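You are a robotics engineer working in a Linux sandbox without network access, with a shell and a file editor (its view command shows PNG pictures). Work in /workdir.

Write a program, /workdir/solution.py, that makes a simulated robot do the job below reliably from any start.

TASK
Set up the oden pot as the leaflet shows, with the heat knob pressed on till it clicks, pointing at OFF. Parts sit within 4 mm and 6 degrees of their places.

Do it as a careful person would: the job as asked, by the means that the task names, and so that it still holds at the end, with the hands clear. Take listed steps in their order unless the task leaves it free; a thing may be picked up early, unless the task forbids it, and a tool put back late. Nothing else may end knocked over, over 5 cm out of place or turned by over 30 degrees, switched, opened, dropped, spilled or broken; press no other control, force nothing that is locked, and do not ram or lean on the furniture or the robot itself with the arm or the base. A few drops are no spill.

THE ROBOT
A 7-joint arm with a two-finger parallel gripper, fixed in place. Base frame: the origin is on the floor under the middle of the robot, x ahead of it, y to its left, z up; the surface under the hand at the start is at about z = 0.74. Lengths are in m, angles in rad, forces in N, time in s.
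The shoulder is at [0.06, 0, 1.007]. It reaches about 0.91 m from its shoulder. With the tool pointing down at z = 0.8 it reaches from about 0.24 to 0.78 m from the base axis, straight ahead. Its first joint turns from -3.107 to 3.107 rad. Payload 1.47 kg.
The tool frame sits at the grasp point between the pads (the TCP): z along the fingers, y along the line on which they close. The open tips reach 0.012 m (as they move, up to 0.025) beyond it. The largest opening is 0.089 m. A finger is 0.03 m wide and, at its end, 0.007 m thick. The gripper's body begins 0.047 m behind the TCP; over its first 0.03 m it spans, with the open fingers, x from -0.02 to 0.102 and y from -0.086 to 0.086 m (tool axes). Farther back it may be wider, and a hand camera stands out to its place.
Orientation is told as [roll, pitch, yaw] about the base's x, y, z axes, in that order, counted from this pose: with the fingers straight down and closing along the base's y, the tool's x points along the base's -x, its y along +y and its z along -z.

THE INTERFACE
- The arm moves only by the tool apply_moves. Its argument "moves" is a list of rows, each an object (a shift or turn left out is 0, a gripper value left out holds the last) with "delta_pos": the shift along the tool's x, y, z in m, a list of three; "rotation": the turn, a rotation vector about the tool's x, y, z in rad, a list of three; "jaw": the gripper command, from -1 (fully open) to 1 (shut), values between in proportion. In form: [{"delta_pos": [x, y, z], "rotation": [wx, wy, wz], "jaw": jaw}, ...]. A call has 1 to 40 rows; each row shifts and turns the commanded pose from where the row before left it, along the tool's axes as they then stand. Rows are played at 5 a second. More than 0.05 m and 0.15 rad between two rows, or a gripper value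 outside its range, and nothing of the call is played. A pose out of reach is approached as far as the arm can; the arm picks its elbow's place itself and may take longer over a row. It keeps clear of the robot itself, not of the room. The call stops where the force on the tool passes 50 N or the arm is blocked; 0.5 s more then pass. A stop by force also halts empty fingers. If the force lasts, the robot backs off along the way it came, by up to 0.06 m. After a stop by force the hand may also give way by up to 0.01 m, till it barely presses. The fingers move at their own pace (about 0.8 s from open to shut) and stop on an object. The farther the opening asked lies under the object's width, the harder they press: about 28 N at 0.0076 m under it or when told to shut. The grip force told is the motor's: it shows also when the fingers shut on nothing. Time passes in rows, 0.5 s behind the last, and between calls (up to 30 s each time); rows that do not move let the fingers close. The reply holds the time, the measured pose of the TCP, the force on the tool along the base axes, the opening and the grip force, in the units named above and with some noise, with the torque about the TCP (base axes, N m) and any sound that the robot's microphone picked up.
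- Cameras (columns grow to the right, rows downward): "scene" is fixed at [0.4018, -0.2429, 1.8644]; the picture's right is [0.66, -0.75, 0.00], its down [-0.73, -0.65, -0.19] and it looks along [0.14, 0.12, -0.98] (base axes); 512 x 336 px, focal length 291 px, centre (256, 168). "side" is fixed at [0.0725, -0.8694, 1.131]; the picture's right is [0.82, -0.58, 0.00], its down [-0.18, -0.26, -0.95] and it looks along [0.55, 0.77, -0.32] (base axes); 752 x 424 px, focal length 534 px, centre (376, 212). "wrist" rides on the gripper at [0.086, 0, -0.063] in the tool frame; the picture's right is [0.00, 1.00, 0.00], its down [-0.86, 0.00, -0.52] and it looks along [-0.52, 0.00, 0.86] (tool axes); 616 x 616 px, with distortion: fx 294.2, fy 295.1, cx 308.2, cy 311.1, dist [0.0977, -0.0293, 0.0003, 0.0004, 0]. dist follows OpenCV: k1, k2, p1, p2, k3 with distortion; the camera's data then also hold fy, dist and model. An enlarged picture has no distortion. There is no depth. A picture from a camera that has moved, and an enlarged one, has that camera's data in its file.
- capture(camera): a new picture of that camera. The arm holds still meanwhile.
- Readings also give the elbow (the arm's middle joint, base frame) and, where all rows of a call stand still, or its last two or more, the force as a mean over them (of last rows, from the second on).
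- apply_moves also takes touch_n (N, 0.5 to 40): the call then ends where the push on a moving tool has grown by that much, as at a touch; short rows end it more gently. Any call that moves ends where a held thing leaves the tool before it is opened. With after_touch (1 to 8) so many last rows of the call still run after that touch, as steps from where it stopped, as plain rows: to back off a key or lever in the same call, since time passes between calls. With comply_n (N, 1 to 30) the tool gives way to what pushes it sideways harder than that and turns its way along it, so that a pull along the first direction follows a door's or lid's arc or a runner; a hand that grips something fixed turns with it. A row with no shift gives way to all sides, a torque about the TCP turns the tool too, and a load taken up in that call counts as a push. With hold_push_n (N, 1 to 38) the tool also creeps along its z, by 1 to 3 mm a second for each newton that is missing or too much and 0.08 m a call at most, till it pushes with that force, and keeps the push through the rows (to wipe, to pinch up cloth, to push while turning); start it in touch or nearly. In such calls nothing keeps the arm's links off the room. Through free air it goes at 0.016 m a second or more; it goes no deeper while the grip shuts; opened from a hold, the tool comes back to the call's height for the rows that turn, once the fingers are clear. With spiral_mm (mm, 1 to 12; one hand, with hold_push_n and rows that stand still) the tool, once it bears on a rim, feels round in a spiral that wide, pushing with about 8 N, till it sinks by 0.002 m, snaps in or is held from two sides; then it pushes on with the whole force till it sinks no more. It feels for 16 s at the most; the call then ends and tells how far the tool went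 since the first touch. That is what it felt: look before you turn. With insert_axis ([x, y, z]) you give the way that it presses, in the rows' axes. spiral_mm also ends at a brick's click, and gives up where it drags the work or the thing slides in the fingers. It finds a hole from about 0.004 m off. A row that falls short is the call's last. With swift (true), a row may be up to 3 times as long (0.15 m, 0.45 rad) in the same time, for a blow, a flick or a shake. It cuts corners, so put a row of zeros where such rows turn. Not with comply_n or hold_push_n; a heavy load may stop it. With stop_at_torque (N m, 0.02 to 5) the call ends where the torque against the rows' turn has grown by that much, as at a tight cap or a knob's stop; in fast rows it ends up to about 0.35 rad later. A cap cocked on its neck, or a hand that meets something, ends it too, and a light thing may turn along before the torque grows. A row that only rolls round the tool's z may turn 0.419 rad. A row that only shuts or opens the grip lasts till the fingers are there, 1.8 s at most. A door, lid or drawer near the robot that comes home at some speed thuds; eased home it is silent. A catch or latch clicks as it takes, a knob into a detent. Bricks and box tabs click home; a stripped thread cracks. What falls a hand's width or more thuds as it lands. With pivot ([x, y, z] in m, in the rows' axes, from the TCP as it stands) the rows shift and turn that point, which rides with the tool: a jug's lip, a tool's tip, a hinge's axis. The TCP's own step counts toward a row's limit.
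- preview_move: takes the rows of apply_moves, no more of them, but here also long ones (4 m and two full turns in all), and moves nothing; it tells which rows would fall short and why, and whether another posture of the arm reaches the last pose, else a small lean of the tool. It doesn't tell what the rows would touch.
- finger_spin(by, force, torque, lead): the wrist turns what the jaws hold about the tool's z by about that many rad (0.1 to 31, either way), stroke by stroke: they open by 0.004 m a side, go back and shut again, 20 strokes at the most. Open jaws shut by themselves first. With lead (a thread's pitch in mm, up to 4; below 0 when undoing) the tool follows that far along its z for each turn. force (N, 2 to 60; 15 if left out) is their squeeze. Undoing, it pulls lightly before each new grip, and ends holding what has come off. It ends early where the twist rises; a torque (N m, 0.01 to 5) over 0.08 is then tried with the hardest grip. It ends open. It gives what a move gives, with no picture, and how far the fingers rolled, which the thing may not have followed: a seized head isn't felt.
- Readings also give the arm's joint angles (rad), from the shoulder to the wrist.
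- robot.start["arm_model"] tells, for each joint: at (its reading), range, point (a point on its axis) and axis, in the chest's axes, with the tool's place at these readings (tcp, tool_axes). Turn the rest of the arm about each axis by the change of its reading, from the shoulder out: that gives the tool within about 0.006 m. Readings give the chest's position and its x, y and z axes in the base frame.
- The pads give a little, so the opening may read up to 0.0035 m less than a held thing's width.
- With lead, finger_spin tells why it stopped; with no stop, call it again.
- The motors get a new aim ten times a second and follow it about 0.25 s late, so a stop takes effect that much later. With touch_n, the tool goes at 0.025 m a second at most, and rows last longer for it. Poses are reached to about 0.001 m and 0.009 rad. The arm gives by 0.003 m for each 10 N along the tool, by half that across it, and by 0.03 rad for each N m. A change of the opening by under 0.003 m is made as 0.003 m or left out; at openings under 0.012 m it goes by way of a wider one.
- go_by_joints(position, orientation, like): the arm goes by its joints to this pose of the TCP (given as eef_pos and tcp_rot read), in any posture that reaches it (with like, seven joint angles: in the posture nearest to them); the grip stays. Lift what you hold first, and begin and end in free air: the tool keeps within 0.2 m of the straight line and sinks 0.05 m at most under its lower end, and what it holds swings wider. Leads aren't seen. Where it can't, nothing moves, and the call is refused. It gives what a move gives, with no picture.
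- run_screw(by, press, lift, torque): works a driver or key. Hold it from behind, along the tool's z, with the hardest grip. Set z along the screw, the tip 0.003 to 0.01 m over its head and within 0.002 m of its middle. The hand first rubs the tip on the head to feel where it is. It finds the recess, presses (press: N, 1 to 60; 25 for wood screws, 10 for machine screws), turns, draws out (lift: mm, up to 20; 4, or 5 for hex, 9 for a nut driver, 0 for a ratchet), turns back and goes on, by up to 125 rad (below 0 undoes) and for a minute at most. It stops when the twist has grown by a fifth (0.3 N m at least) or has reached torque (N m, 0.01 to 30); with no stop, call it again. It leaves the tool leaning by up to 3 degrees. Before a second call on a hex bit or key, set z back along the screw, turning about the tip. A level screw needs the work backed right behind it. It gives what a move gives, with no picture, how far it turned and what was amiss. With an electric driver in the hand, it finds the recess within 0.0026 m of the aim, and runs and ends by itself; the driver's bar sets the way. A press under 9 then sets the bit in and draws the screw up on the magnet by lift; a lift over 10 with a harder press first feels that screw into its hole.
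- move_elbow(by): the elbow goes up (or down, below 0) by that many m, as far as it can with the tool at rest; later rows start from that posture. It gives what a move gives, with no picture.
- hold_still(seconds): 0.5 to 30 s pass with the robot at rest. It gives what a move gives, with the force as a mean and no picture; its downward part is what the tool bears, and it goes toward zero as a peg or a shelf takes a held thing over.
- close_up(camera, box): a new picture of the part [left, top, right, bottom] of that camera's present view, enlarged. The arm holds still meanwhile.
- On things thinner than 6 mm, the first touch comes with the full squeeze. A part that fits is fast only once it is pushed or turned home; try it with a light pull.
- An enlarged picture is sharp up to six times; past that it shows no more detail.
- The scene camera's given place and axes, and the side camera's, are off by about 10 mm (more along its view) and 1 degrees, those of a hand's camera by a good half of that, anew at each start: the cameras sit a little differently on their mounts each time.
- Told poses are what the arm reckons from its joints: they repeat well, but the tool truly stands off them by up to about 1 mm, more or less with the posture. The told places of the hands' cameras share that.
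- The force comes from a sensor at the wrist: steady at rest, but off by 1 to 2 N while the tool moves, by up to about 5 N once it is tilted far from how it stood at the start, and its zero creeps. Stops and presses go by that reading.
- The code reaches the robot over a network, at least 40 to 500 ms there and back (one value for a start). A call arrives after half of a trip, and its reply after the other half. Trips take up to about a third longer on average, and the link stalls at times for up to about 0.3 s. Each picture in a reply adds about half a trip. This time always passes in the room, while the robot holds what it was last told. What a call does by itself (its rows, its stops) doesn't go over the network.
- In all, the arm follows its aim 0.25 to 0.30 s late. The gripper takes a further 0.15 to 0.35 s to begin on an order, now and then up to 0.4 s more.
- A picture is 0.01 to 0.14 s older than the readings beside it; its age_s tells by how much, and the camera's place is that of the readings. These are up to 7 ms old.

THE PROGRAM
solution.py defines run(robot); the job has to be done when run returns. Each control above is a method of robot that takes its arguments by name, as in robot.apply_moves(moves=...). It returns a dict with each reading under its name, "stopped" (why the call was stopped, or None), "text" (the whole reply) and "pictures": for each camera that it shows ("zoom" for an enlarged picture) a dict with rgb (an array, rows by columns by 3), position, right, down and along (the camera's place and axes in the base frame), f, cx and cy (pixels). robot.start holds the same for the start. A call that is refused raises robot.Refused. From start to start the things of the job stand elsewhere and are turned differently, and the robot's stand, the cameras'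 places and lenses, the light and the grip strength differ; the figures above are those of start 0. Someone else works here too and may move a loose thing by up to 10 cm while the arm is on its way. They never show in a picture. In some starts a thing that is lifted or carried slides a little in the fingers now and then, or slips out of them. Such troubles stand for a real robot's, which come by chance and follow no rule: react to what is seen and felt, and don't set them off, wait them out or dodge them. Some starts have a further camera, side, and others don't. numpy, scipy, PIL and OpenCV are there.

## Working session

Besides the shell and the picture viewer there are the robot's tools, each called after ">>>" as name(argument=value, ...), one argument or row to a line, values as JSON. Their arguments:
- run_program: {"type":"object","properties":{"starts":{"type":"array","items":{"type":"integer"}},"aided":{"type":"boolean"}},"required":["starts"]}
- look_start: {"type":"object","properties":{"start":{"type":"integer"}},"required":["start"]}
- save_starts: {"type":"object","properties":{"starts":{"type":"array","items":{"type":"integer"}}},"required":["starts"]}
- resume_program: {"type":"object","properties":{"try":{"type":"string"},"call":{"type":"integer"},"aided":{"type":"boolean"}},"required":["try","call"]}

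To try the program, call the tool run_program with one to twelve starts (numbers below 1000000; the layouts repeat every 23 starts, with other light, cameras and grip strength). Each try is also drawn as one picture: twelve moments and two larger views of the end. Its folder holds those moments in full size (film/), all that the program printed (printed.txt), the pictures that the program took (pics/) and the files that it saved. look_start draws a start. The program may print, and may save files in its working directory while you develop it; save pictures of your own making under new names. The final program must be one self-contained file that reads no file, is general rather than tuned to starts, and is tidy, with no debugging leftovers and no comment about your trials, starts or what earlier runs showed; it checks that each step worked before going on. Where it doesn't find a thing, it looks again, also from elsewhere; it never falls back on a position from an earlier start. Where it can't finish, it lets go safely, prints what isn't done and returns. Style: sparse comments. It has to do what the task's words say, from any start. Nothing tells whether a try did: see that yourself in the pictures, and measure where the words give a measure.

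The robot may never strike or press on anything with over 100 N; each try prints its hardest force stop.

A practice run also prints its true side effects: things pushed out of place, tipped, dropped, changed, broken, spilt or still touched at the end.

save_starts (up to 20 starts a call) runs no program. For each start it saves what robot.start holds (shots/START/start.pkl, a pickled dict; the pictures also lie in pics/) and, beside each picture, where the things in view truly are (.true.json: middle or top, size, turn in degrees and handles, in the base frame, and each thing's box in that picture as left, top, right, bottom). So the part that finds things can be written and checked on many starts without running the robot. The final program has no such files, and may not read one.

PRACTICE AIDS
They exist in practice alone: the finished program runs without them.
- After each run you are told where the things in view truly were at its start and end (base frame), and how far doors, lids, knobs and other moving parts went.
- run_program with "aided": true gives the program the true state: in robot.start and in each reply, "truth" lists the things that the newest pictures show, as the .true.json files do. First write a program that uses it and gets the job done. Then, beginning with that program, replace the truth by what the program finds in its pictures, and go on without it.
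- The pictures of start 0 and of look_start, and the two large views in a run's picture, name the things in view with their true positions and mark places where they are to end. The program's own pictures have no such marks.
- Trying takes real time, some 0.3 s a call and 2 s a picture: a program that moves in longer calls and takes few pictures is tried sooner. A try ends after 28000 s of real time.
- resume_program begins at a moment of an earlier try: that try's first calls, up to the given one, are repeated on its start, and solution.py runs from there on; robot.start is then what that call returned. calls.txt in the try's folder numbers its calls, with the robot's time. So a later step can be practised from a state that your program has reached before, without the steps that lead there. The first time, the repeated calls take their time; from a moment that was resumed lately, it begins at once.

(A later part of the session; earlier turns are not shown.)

```bash
cd /workdir/dev; sed -n 420,802p src/g_job.py; cat src/z_aid.py src/zz_run.py
```

```text
        place = self.nearest_place(thing, thing.pose)
        views, others = [views[0], self.enlarge(views[0], Thing(kind, place))], self.around(thing)
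        level, quality = polish(kind, place, views, others, LEVEL / 4)
        free = fit(kind, level, views, others, (level @ kind.middle, FREE / 4))
        note('check free %.2f' % free[1], thing, Match(0, quality, level))
        if quality > max(0.5 if kind in (LONG, SHORT) else 0.68, free[1] - 0.1):
            thing.pose = level
            if self.in_place(thing):
                return True
        self.follow_pot(self.study(thing)[::2])
        return self.in_place(thing)

    def review(self, views, newest=None):
        """Reopens the step of a part that has been pushed from its place, unless another part keeps it there."""
        for part, cover in ((self.pan, self.dividers[0]), (self.basket, self.plain), (self.pierced, self.warmer),
                            (self.plain, None), (self.warmer, None), (self.mustard, None)):
            covered = cover is not None and (cover is newest or cover.placed)
            if part.placed and not covered and self.in_sight(part, views):
                latest = newest is None and not any(later.placed for later in self.parts[self.parts.index(part) + 1:])
                part.placed = self.refit(part, views) > 0.3 and self.in_place(part, 0.0024 if latest else 0.0033)
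                if not part.placed:
                    note('REOPENED', part, None)

    def perches(self, kind):
        """Poses in which a divider lies across a corner of the pan, with an edge free to be taken by its faces."""
        poses = []
        for x, y, twist, shift, roll, end in product((1, -1), (1, -1), (0, 0.3, -0.3), (15, -15), (1, -1), (0, PI)):
            corner = self.pan.pose @ upright(0.11 * x, 0.08 * y, 0.0715, np.arctan2(y, x))
            middle = corner @ upright(-0.032, shift * MM, 0, PI / 2 + twist + end)
            poses.append(middle @ inverse(kind.middle) @ kind.rolled(roll * PI / 2))
        return poses

    def free_spots(self, thing):
        """Bare spots on the table within easy reach, the nearest first."""
        room = (thing.kind.height / 2 if thing.kind is WARMER else thing.kind.radius) + 0.03
        relief = Relief(self.around(thing), room)
        spots = [from_polar([radius, azimuth, TABLE, 0, 0, 0])[:3, 3]
                 for radius in np.arange(0.36, 0.66, 0.03) for azimuth in np.arange(-1.2, 1.2, 0.06)]
        spots = [spot for spot in spots if relief.gap(spot[None]) > -0.001 and self.inset(spot) > room]
        return sorted(spots, key=lambda spot: np.linalg.norm(spot - thing.pose[:3, 3]))

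    def free_places(self, thing, planner, lying=False):
        """Where a grasp could stand or lay a thing, so that it is easier to take from there."""
        kind, spots = thing.kind, self.free_spots(thing)
        poses = [upright(*spot, yaw) for spot in spots[:15] + spots[15::4] for yaw in np.arange(16) * PI / 8]
        options = np.array(poses + (self.perches(kind) if kind in (LONG, SHORT) else [])).reshape(-1, 4, 4)
        goals, verdicts = variants(kind, self.place_of(thing)), {}

        def easy(number, place):
            if number not in verdicts:
                onward = poses[number // 16 * 16:][:16] if lying else goals
                limit = 2.3 if lying else 4.5 if number >= len(poses) else 1.0
                verdicts[number] = planner.transfer(Thing(kind, place), lambda _: onward, lying, limit)[0]
            return verdicts[number]

        def places(grasp):
            candidates = options
            if lying:
                # Laid down by a quarter turn about the closing line, with its top along x.
                line = grasp.hold[1, :3] * np.sign(np.cross(grasp.hold[1, :3], UP) @ -grasp.hold[2, :3])
                R = np.array([UP, -line, np.cross(UP, -line)])
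                candidates = options @ frame((0, 0, grasp.grip.width * MM / 2), R) @ inverse(kind.middle)
            tools = candidates @ inverse(grasp.hold)
            costs = 4 * np.linalg.norm(tools[:, :3, 3] - grasp.tool[:3, 3], axis=1) - (tools[:, :3, :3] * grasp.tool[:3, :3]).sum((1, 2)) / 4
            for number in np.argsort(costs):
                if verdicts.get(number, True) and planner.strain(tools[number], grasp.grip) is not None and easy(number, candidates[number]):
                    return [candidates[number]]
            return []
        return places

    # ---- handling

    def planner(self, thing):
        return Planner(self.arm, self.around(thing) + self.fences, 0 if thing.cramped else 0.002)

    def plan(self, thing):
        """A grasp, the place that it brings the thing to, and whether that is the thing's own."""
        planner, kind = self.planner(thing), thing.kind
        if not kind.round or tilt_of(thing.pose) < 0.2:
            goals = variants(kind, self.place_of(thing))
            grasp, place = planner.transfer(thing, lambda _: goals)
            if grasp:
                return grasp, place, True
        grasp, place = planner.transfer(thing, self.free_places(thing, planner), rough=True)
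        if grasp is None and tilt_of(thing.pose) > 0.2 and kind in (KNOB, BASKET, WARMER, MUSTARD):
            grasp, place = planner.transfer(thing, self.free_places(thing, planner, lying=True), rough=True)
        return grasp, place, False

    def plan_push(self, thing):
        """A push that brings a thing to where it can be taken, or nearer to there; None if there is no room for one."""
        pose, spots = thing.pose, np.array(self.free_spots(thing)).reshape(-1, 3)
        pushes = self.planner(thing).pushes(thing)
        pushes.sort(key=lambda push: np.linalg.norm(spots - (pose @ thing.kind.middle)[:3, 3] - push.shift, axis=1).min(initial=1)
                    + 0.4 * np.linalg.norm(push.shift))
        for push in pushes[:12]:
            thing.pose = shifted(pose, *push.shift)
            grasp, thing.pose = self.plan(thing)[0], pose
            if grasp:
                return push
        return pushes[0] if pushes else None

    def push(self, thing, push):
        """Slides a thing along with the shut fingertips."""
        arm = self.arm
        note('push %s from %s %s' % (push.shift, to_polar(push.first), push.drag), thing, None)
        thing.past_pushes.append(push)
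        arm.set_opening(0)
        self.travel(arm.within_reach(shifted(push.first, z=0.06)))
        arm.line(shifted(push.first, z=0.02))
        arm.line(shifted(push.first, z=-0.004), pace=0.004, touch_n=4)
        if arm.pose[2, 3] < push.first[2, 3] + (0.012 if push.drag else 0.004):
            arm.settle(shifted(arm.aim, z=0.0003))
            arm.line(shifted(arm.aim, *(push.last - push.first)[:3, 3]), pace=0.005, **{'hold_push_n': 4} if push.drag else {'touch_n': 10})
            arm.aim = frame(arm.pose[:3, 3], arm.aim[:3, :3])
            thing.pose = shifted(thing.pose, *(push.shift + (arm.aim - push.last)[:3, 3] * [1, 1, 0]))
            arm.line(shifted(arm.aim, *0.005 * (UP if push.drag else -unit(push.shift))))
        thing.failed_holds.clear()
        self.withdraw()

    def confirm(self, thing, grasp):
        """A last look before the fingers go down. Gives the tool pose for the thing as it now stands."""
        views, others, kind = [self.capture()], self.around(thing), thing.kind
        freedom = (upright(*grasp.tool[:3, 3]), np.array([0.0015, 0.0015, 0.0003, 0.003, 0.003, 0.02]))
        pose, quality = fit(kind, thing.pose, views, others, freedom)
        note('confirm', thing, Match(0, quality, pose))
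        if quality < 0.72 and tilt_of(pose) < 0.01:
            rival = match(kind, scatter(kind, thing.pose, 0.104, 0.008), views, others, self.shade, count=12)
            note('rival', thing, rival)
            if rival.quality > quality + 0.1 and np.linalg.norm(rival.pose[:3, 3] - pose[:3, 3]) > 0.002:
                thing.pose = rival.pose
                raise Trouble('it has been moved')
        if quality < 0.3:
            raise Trouble('it is no longer there')
        tool, thing.pose = pose @ inverse(thing.pose) @ grasp.tool, pose
        return frame(tool[:3, 3], about_z(wrap(yaw_of(tool @ inverse(grasp.tool))) * bool(kind.period)) @ grasp.tool[:3, :3])

    def take(self, thing, grasp):
        """Closes the fingers on a thing."""
        arm, grip, tool, way = self.arm, grasp.grip, grasp.tool, way_out(grasp.tool)
        arm.set_opening(grip.opening * MM)
        top = apply(thing.pose, thing.kind.skin)[:, 2].max()
        tips = apply(tool, np.vstack([solid.corners for solid in finger_solids(arm.width)]))[:, 2].min()
        above = arm.within_reach(shifted(tool, *(way * (top - tips + 0.025 if way is UP else 0.05))))
        try:
            self.travel(above)
        except Trouble:
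            thing.failed_holds.append(grasp.hold)
            raise
        if tilt_of(thing.pose) < 0.2:
            tool = self.confirm(thing, grasp)
            above = shifted(above, *(tool - grasp.tool)[:3, 3])
            arm.line(above)
        blocked = arm.line(shifted(tool, *(0.002 * way)), pace=0.01, touch_n=5)
        if not blocked and grip.side % PI:
            # A flat plate is taken with the fingertips just over what it lies on.
            arm.line(shifted(tool, z=-0.006), pace=0.004, touch_n=5)
            tool = frame(arm.pose[:3, 3] + UP * (tip_reach(grip.width * MM) - tip_reach(arm.width) + 0.0005), tool[:3, :3])
        if not blocked:
            arm.settle(tool)
            if abs(arm.set_opening(0) - grip.width * MM) < max(0.002, 0.1 * grip.width * MM):
                self.held, self.grasp = thing, grasp
                return
        thing.failed_holds.append(grasp.hold)
        arm.set_opening(grip.opening * MM)
        arm.line(above, pace=0.015)
        raise Trouble('the fingers met something on the way' if blocked else 'the fingers did not close on it as they should')

    def pick(self, thing, grasp):
        self.take(thing, grasp)
        way = way_out(grasp.tool) if abs(grasp.tool[2, 1]) < 0.5 else UP
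        self.expect(self.arm.line(shifted(self.arm.aim, *(0.015 * way)), pace=0.006))

    def check_hold(self, view):
        """Measures how the thing lies in the fingers, where the camera can tell."""
        thing, tool = self.held, view.tool
        if thing.kind not in (PAN, LONG, SHORT, BASKET):
            freedom, before = (tool @ PAD, np.array([0.002, 0.0005, 0.004, 0.004, 0.05, 0.01])), tool @ self.grasp.hold
            fits = [(*fit(thing.kind, shifted(before, z=-drop), [view], [], freedom, before, (0.003, 0.002, 0.0012, 0.0008, 0.0005)), drop)
                    for drop in (0, 0.003, 0.006, 0.01, 0.014)]
            pose, quality, _ = max(fits, key=lambda found: found[1] - 3 * found[2])
            note('hold', thing, Match(0, quality, pose))
            if quality > 0.45:
                thing.pose, self.grasp = pose, self.grasp._replace(hold=inverse(tool) @ pose)

    def over(self, thing, place):
        """The tool pose that holds a thing just clear above a place."""
        lift = 0.022 - Relief(self.around(thing), 0.01).gap(apply(place, thing.kind.skin))
        return shifted(place @ inverse(self.grasp.hold), z=lift)

    def put(self, thing, place):
        """Sets the held thing in its own place; tells whether it went in."""
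        for _ in range(2):
            self.travel(self.over(thing, place))
            view = self.capture()
            self.check_hold(view)
            if not self.follow_pot([view]):
                self.find_pot()
                self.travel(self.over(thing, self.nearest_place(thing, place)))
            place = self.nearest_place(thing, place)
            self.expect(self.arm.settle(self.over(thing, place)))
            if self.seat(thing, place):
                self.let_go()
                return True
        return False

    def put_aside(self, thing, place):
        self.travel(self.over(thing, place))
        self.check_hold(self.capture())
        self.expect(self.arm.settle(self.over(thing, place)))
        self.lower(place @ inverse(self.grasp.hold))
        self.let_go()

    def lower(self, tool):
        """Lowers the held thing until something bears it; tells how far the tool then is above a pose."""
        arm, rest = self.arm, self.arm.feel()
        for _ in range(8):
            stopped = arm.line(shifted(tool, z=-0.004), pace=0.008, touch_n=3)
            self.expect(None)
            height = arm.pose[2, 3] - tool[2, 3]
            if not stopped or height < 0.0025:
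                break
            self.expect(arm.line(shifted(arm.aim, z=-0.0015)))
            force = arm.feel() - rest
            note('lower h %.1f f %s' % (height / MM, force), self.held, None)
            if force[2] > 1.5:
                self.expect(arm.line(shifted(arm.aim, z=0.001)))
                break
        note('lowered h %.1f' % (height / MM), self.held, None)
        return height

    def seat(self, thing, place):
        """Lowers the held thing into a place. Where it catches on an edge, it feels round for the way in."""
        arm, tool = self.arm, place @ inverse(self.grasp.hold)
        slack = 0.021 if thing.kind in (PAN, LONG, SHORT, BASKET) else 0.0035
        for tries in range(3):
            if self.lower(tool) < slack:
                return True
            if tries < 2:
                arm.play([arm.aim] * 5, hold_push_n=6, spiral_mm=4, insert_axis=(-arm.aim[2, :3]).tolist())
                note('spiral %s %s' % ((arm.pose[:3, 3] - tool[:3, 3]) / MM, arm.reply['text'][:260].replace('\n', ' ')), thing, None)
                self.expect(None)
                arm.aim, tool = frame(arm.pose[:3, 3], tool[:3, :3]), shifted(tool, *(arm.pose - tool)[:2, 3])
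                self.expect(arm.line(shifted(arm.aim, z=0.001)))
        return False

    def let_go(self):
        arm = self.arm
        arm.set_opening(max(self.grasp.grip.opening * MM, arm.width))
        self.held = None
        if way_out(arm.aim) is not UP:
            arm.line(shifted(arm.aim, *(0.05 * way_out(arm.aim))), pace=0.012)
        self.withdraw()

    def withdraw(self):
        arm = self.arm
        gap = Relief(self.around(), 0.01).gap(apply(arm.aim, self.hand_points()))
        arm.line(arm.within_reach(shifted(arm.aim, z=max(0.0, 0.012 - gap))), pace=0.015)

    def true_up(self, thing):
        """Takes a part again where it sits, and moves it by what it is still off. Tells whether it is in its place."""
        for _ in range(3):
            place, twist = self.nearest_place(thing, thing.pose), -yaw_of(self.misfit(thing))
            shift = (place - thing.pose)[:2, 3] * (thing is not self.knob)
            if np.hypot(np.linalg.norm(shift), twist * max(thing.kind.radius / 2, 0.03)) < 0.0013:
                break
            grasp = self.planner(thing).transfer(thing, lambda _: [place])[0]
            if grasp is None:
                break
            note('true up %s %.1f' % (shift / MM, np.degrees(twist)), thing, None)
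            self.take(thing, grasp)
            axis = frame(thing.pose[:3, 3])
            goal = shifted(axis, *shift) @ frame(R=about_z(twist)) @ inverse(axis) @ self.arm.aim
            self.arm.line(goal, pace=0.001, **{'stop_at_torque': 0.3} if thing is self.knob else {})
            self.expect(None)
            self.let_go()
            if not self.sits(thing):
                return False
        return True

    def free_hand(self):
        """Sets down what the hand holds, and lifts the hand clear."""
        try:
            if self.held:
                for place in self.free_places(self.held, self.planner(self.held))(self.grasp):
                    self.put_aside(self.held, place)
        except Trouble as trouble:
            print(f'setting down: {trouble}')
        try:
            if self.held:
                self.lower(shifted(self.arm.aim, z=TABLE - self.arm.aim[2, 3]))
                self.let_go()
            self.withdraw()
        except Trouble as trouble:
            print(f'letting go: {trouble}')

    # ---- the knob

    def press_knob(self):
        """Presses the knob home with the shut fingertips, until it clicks."""
        arm = self.arm
        top = apply(self.place_of(self.knob), [0, 0, 0.0195])
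        arm.set_opening(0)
        T = frame(top + [0, 0, tip_reach(0)], from_polar(to_polar(arm.aim) * [1, 1, 1, 0, 0, 1])[:3, :3])
        self.travel(shifted(T, z=0.02))
        rest, push = arm.feel(), np.zeros(3)
        arm.line(shifted(T, z=-0.004), pace=0.005, touch_n=4)
        while not self.clicked() and push[2] < 46 and arm.aim[2, 3] > T[2, 3] - 0.025:
            step = np.r_[np.clip(push[:2] * 1e-4, -0.002, 0.002), -np.clip((47 - push[2]) * 2.5e-4, 0.0007, 0.004)]
            if arm.play([shifted(arm.aim, *step)] * 3):
                break
            push = np.array(arm.reply['force']) - rest
            note('press %s %s' % (push, (arm.pose[:3, 3] - T[:3, 3]) / MM), self.knob, None)
        arm.line(shifted(T, z=0.03), pace=0.008)

    def clicked(self):
        return any(word in sound for sound in self.arm.sounds for word in ('snap', 'click'))

    def fasten_knob(self):
        for _ in range(2):
            if self.true_up(self.knob) and abs(yaw_of(self.misfit(self.knob))) < 0.06 and not self.clicked():
                self.press_knob()
                if not self.sits(self.knob):
                    return False
        return self.clicked() and abs(yaw_of(self.misfit(self.knob))) < 0.07

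    # ---- the steps

    def advance(self, thing):
        """Brings a part one step nearer to its place; tells whether it is there."""
        self.study(thing)
        if not self.in_place(thing):
            if self.fallen:
                # What fell may have struck the parts that were already in.
                self.fallen = False
                self.inspect()
                if thing is not self.pending()[0]:
                    return False
            grasp, place, final = self.plan(thing)
            push = self.plan_push(thing) if grasp is None or len(thing.failed_holds) > 2 else None
            if push:
                self.push(thing, push)
                return False
            if grasp is None:
                thing.lose()
                thing.tries, thing.cramped = thing.tries + 4, True
                raise Trouble('the hand cannot get at it')
            note('%s %s %s -> %s' % ('final' if final else 'fetch', np.array(grasp.grip, float), to_polar(grasp.tool), to_polar(place @ inverse(grasp.hold))), thing, None)
            self.pick(thing, grasp)
            self.arm.sounds.clear()
            if not final:
                self.put_aside(thing, place)
                return False
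            if not self.put(thing, place):
                raise Trouble('it does not go in')
            if not self.sits(thing):
                return False
        return self.fasten_knob() if thing is self.knob else thing.kind in (LONG, SHORT, MUSTARD) or self.true_up(thing)

    def set_up(self):
        self.survey()
        while self.pending():
            thing = self.pending()[0]
            thing.tries += 1
            if thing.tries > 20:
                raise Stuck(f'the {thing.kind.name} would not go into its place')
            try:
                thing.placed = self.advance(thing)
            except Trouble as trouble:
                note(f'TROUBLE {trouble}', thing, None)
                self.free_hand()

    def pending(self):
        return [part for part in self.parts if not part.placed]


def run(robot):
    job = Job(robot)
    try:
        job.set_up()
    except (Trouble, Stuck, robot.Refused) as reason:
        job.free_hand()
        print(f'not done ({reason}):', ', '.join(part.kind.name for part in job.pending()))
    job.capture()


# ================= dev harness
import pickle, time, traceback
np.set_printoptions(precision=2, suppress=True, linewidth=200)
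LOG, TRUTH, TAG, PICS = [], {}, [''], [0]
class Spy:
    def __init__(s, robot):
        s.r, s.start, s.Refused, s.n, s.last = robot, robot.start, robot.Refused, 0, None
    def __getattr__(s, name):
        def call(**k):
            r = getattr(s.r, name)(**k); s.n += 1
            e = {a: b for a, b in r.items() if a not in ('pictures', 'text')}
            e.update(n=s.n, call=name, tag=TAG[0])
            if r.get('heard') or (r.get('stopped') and 'as much as was asked' not in r['stopped']): print('   !!', s.n, name, r.get('heard'), r.get('stopped'))
            if r.get('pictures'):
                cam, p = list(r['pictures'].items())[0]
                e.update(cam=cam, pic={a: b for a, b in p.items() if a != 'rgb'}, arm=s.last)
                if name == 'capture' and 'truth' in r: TRUTH['now'] = r['truth']
                PICS[0] += 1
            if 'eef_pos' in r: s.last = {a: r[a] for a in ('eef_pos', 'tcp_rot', 'width', 'joint angles')}
            LOG.append(e)
            return r
        return call
def true_poses(kind, truth=None):
    out = []
    for t in truth or TRUTH['now']:
        if t['name'] == kind.name:
            z = t['centre'][2] - t['size'][2] / 2
            foot = .01 * (kind in (LONG, SHORT))
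            if abs(z - TABLE - foot) < .002: z = TABLE + foot
            out.append((upright(*t['centre'][:2], z, np.radians(t['yaw'])), t))
    return out
def note(what, thing, found):
    txt = '%d/%d %s: %s' % (len(LOG), PICS[0] - 1, thing.kind.name, what)
    if found is not None and found.pose is not None:
        T = found.pose; txt += ' s%.2f q%.2f' % found[:2]
        if thing.pose is not None: txt += ' moved %s' % ((T[:3, 3] - thing.pose[:3, 3]) / MM).round(1)
        seen = [t for e in LOG[-12:] if e['call'] == 'capture' for t in e.get('truth', [])] if what.startswith('find') else TRUTH.get('now', [])
        c = true_poses(thing.kind, seen) if seen else []
        if c:
            p, t = min(c, key=lambda c: np.linalg.norm(c[0][:3, 3] - T[:3, 3])); d = (apply(T, [0, 0, thing.kind.height / 2]) - t['centre']) / MM
            dy = np.degrees(wrap(yaw_of(T) - yaw_of(p), thing.kind.period or 1e-6))
            txt += ' err %s y%.1f t%.0f/%d%s' % (d.round(1), dy, np.degrees(tilt_of(T)), t['tilt'], ' <<<' * int(thing.kind is not LEAFLET and (np.abs(d).max() > (8 if what == 'find' else 3) or abs(dy) > 4)))
    if LOG: LOG[-1].setdefault('notes', []).append((what, thing.kind.name, thing.pose, found and tuple(found)))
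    print(txt)
_run = globals().get("_run", run)
def _cap(self, _c=Scene.capture):
    v = _c(self); LOG[-1].update(world=[(t.kind.name, t.pose) for t in self.things], mount=self.mount.copy(), shade=self.shade)
    if self.held: LOG[-1]['hold'] = self.grasp.hold
    return v
Scene.capture = _cap
def run(robot):
    import contextlib, io
    t0 = time.time(); c0 = time.process_time(); out = io.StringIO()
    with contextlib.redirect_stdout(out):
        try: _run(Spy(robot))
        except Exception: print('CRASH', traceback.format_exc()[-1200:])
    text = out.getvalue(); pickle.dump(LOG, open('log.pkl', 'wb')); open('dev.txt', 'w').write(text)
    import resource
    print('real %.0f cpu %.0f calls %d MB %d' % (time.time() - t0, time.process_time() - c0, len(LOG), resource.getrusage(resource.RUSAGE_SELF).ru_maxrss / 1000), *[l[:60] for l in text.split('\n') if any(k in l for k in ('CRASH', 'TROUBLE', 'not done', 'REOPENED')) and 'forced' not in l][:8], sep='; ')
```

```bash
cd /workdir/dev; cat ed.py; cat t32.py; cat off.py; cat chk.py; cat t30.py
```

```text
def sub(f,a,b,n=1):
    s=open('/workdir/dev/src/'+f).read(); assert s.count(a)>=1,(f,a); assert n!=1 or s.count(a)==1,(f,a,s.count(a)); open('/workdir/dev/src/'+f,'w').write(s.replace(a,b))
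def between(f,a,b,new):
    s=open('/workdir/dev/src/'+f).read(); i=s.index(a); j=s.index(b,i) if b else len(s); open('/workdir/dev/src/'+f,'w').write(s[:i]+new+s[j:])
from off import *
for run in sorted(os.path.basename(d) for d in glob.glob('/workdir/runs/03*')+glob.glob('/workdir/runs/029*'))[int(sys.argv[1])::2]:
    if not os.path.exists('/workdir/runs/%s/log.pkl'%run): continue
    P=load(run); j=None
    for i,e in enumerate(P):
        for nt in e.get('notes',[]):
            if nt[0]=='measure' and 'divider' in nt[1] and 'stand' not in nt[1] and abs(nt[2][2,3]-.75)<.003:
                c=P[i-1]; j=j or job_at(run,c['n'],0)
                for t,(a,p) in zip(j.things,c['world']): t.pose=p
                j.mount[:]=c['mount']; th=[t for t in j.dividers if t.pose is not None and np.allclose(t.pose,nt[2])][0]
                vs=[view(x,j.mount) for x in (c,e)]; TRUTH['now']=c['truth']
                print(run,e['n'],end=' '); poses=j.in_slot(th,vs)
                f=match(th.kind,poses,vs,j.around(th),j.shade,SLOTTED,step=.004,count=12); th.pose=None
                note('    old',th,Match(*nt[3])); note('    new',th,f)
from lib import *
import types
np.set_printoptions(precision=2,suppress=True,linewidth=200)
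START=pickle.load(open('/workdir/shots/0/start.pkl','rb'))
def job_at(run,n,placed):
    L=pickle.load(open('/workdir/runs/%s/log.pkl'%run,'rb')); P=load(run)
    j=Job(types.SimpleNamespace(start=START)); j.map_table([view(e,np.zeros(6)) for e in P[:3]])
    c=[e for e in L[n-1:] if 'world' in e][0]
    for t,(a,p) in zip(j.things,c['world']): t.pose=p; t.sure=True
    for t in j.parts[:placed]: t.placed=True
    j.mount[:]=c['mount']; return j
import pickle,glob,sys,re,numpy as np
GOAL={'heat knob':[(119,-45,821,360)],'inner pan':[(-31,0,799,180)],'long divider':[(-31,0,796,180)],'short divider':[(5.2,0,796,-180),(-67.2,0,796,-180)],
 'tofu basket':[(41.3,-39.4,796,180)],'pierced lid':[(-87.3,0,847,360)],'plain lid':[(25.3,0,847,180)],'sake warmer':[(-103.6,39.3,830,0)],'mustard pot':[(119,42,837,0)]}
def verdict(T):
    H=[t for t in T if t['name']=='oden heater'][0]; a=np.radians(H['yaw']); R=np.array([[np.cos(a),np.sin(a)],[-np.sin(a),np.cos(a)]]); out=[]; worst=(0,''); wy=(0,''); n=0
    for t in T:
        if t['name'] in GOAL:
            n+=1; xy=R@(np.array(t['centre'][:2])-H['centre'][:2])*1000
            g=min(GOAL[t['name']],key=lambda g:np.hypot(*(xy-g[:2]))); d=np.hypot(*(xy-g[:2])); dz=t['centre'][2]*1000-g[2]
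            p=abs(g[3]); dy=0 if not p else (t['yaw']-H['yaw']-90*(g[3]<0)+p/2)%p-p/2
            worst=max(worst,(round(float(d),1),t['name'])); wy=max(wy,(abs(dy),t['name']))
            if d>4 or abs(dz)>1.5 or abs(dy)>5 or t.get('tilt',0)>4: out.append('%s d%.0f z%.0f y%.0f t%d'%(t['name'],d,dz,dy,t.get('tilt',0)))
    return ('OK' if not out and n==10 else 'FAIL(%d) %s'%(n,out))+' worst %s %s'%(worst,wy)
if __name__=='__main__':
  for d in sorted(sum([glob.glob('/workdir/runs/%s*'%a) for a in sys.argv[1:]],[])):
    L=pickle.load(open(d+'/log.pkl','rb')); txt=open(d+'/dev.txt').read()
    print(d.split('/')[-1],verdict(L[-1]['truth']) if 'truth' in L[-1] else '', 'snap' if any('snap' in str(e.get('heard')) for e in L) else 'NOSNAP', 'maxF %.0f'%max(np.linalg.norm(e['force']) for e in L if 'force' in e))
    for l in txt.split('\n'):
        if any(k in l for k in ('!!','TROUBLE','<<<','gone','spiral','fetch','true up','doubted','push ','CRASH','REOP','not done','find pot','fallen','measure free')) and 'snap' not in l and not ('find s' in l and 'q0.[6-9]' in l): print('    ',re.sub(' +',' ',l)[:150])
from off import *
K={k.name:k for k in KINDS+[LEAFLET]}
def layout(i):
    T={}
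    for f in glob.glob(f'/workdir/shots/{i}/pics/*.true.json'):
        j=json.load(open(f)); j=j['things'] if isinstance(j,dict) else j
        for t in j: T[t['name'],tuple(t['centre'])]=t
    return list(T.values())
base=job_at('031_start249',403,5)
PL=[]; _p=Job.planner
def planner(s,t): PL.append(_p(s,t)); return PL[-1]
Job.planner=planner
for i in range(int(sys.argv[1]),23,2):
    j=Job(types.SimpleNamespace(start=START)); j.outline,j.spots,j.fences=base.outline,base.spots,base.fences
    W=layout(i); out=[]
    for th in j.things:
        c=[t for t in W if t['name']==th.kind.name]
        if c and th.kind is not LEAFLET:
            W.remove(c[0]); th.pose=upright(*c[0]['centre'][:2],TABLE+.01*(th.kind in(LONG,SHORT)),np.radians(c[0]['yaw']))
    for th in j.parts:
        tag=''
        for step in range(3):
            if th.pose is None: tag='?'; break
            t0=time.time(); g,p,final=j.plan(th); dt=time.time()-t0
            if g is None: tag+='NONE(%d,%.0fs)'%(6000-PL[-1].patience,dt); break
            tag+=('%.1f'%g.cost if final else 'R')+('(%d,%.0fs)'%(6000-PL[-1].patience,dt) if dt>2 else '')
            e=j.arm.solve(p@inverse(g.hold))[3]; tag+='e%.2f'%e if e>2.7 else ''
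            if final: break
            th.pose=p
        out.append(th.kind.name[:3]+':'+tag); th.pose=j.place_of(th); th.placed=True
    print(i,' '.join(out),flush=True)
```

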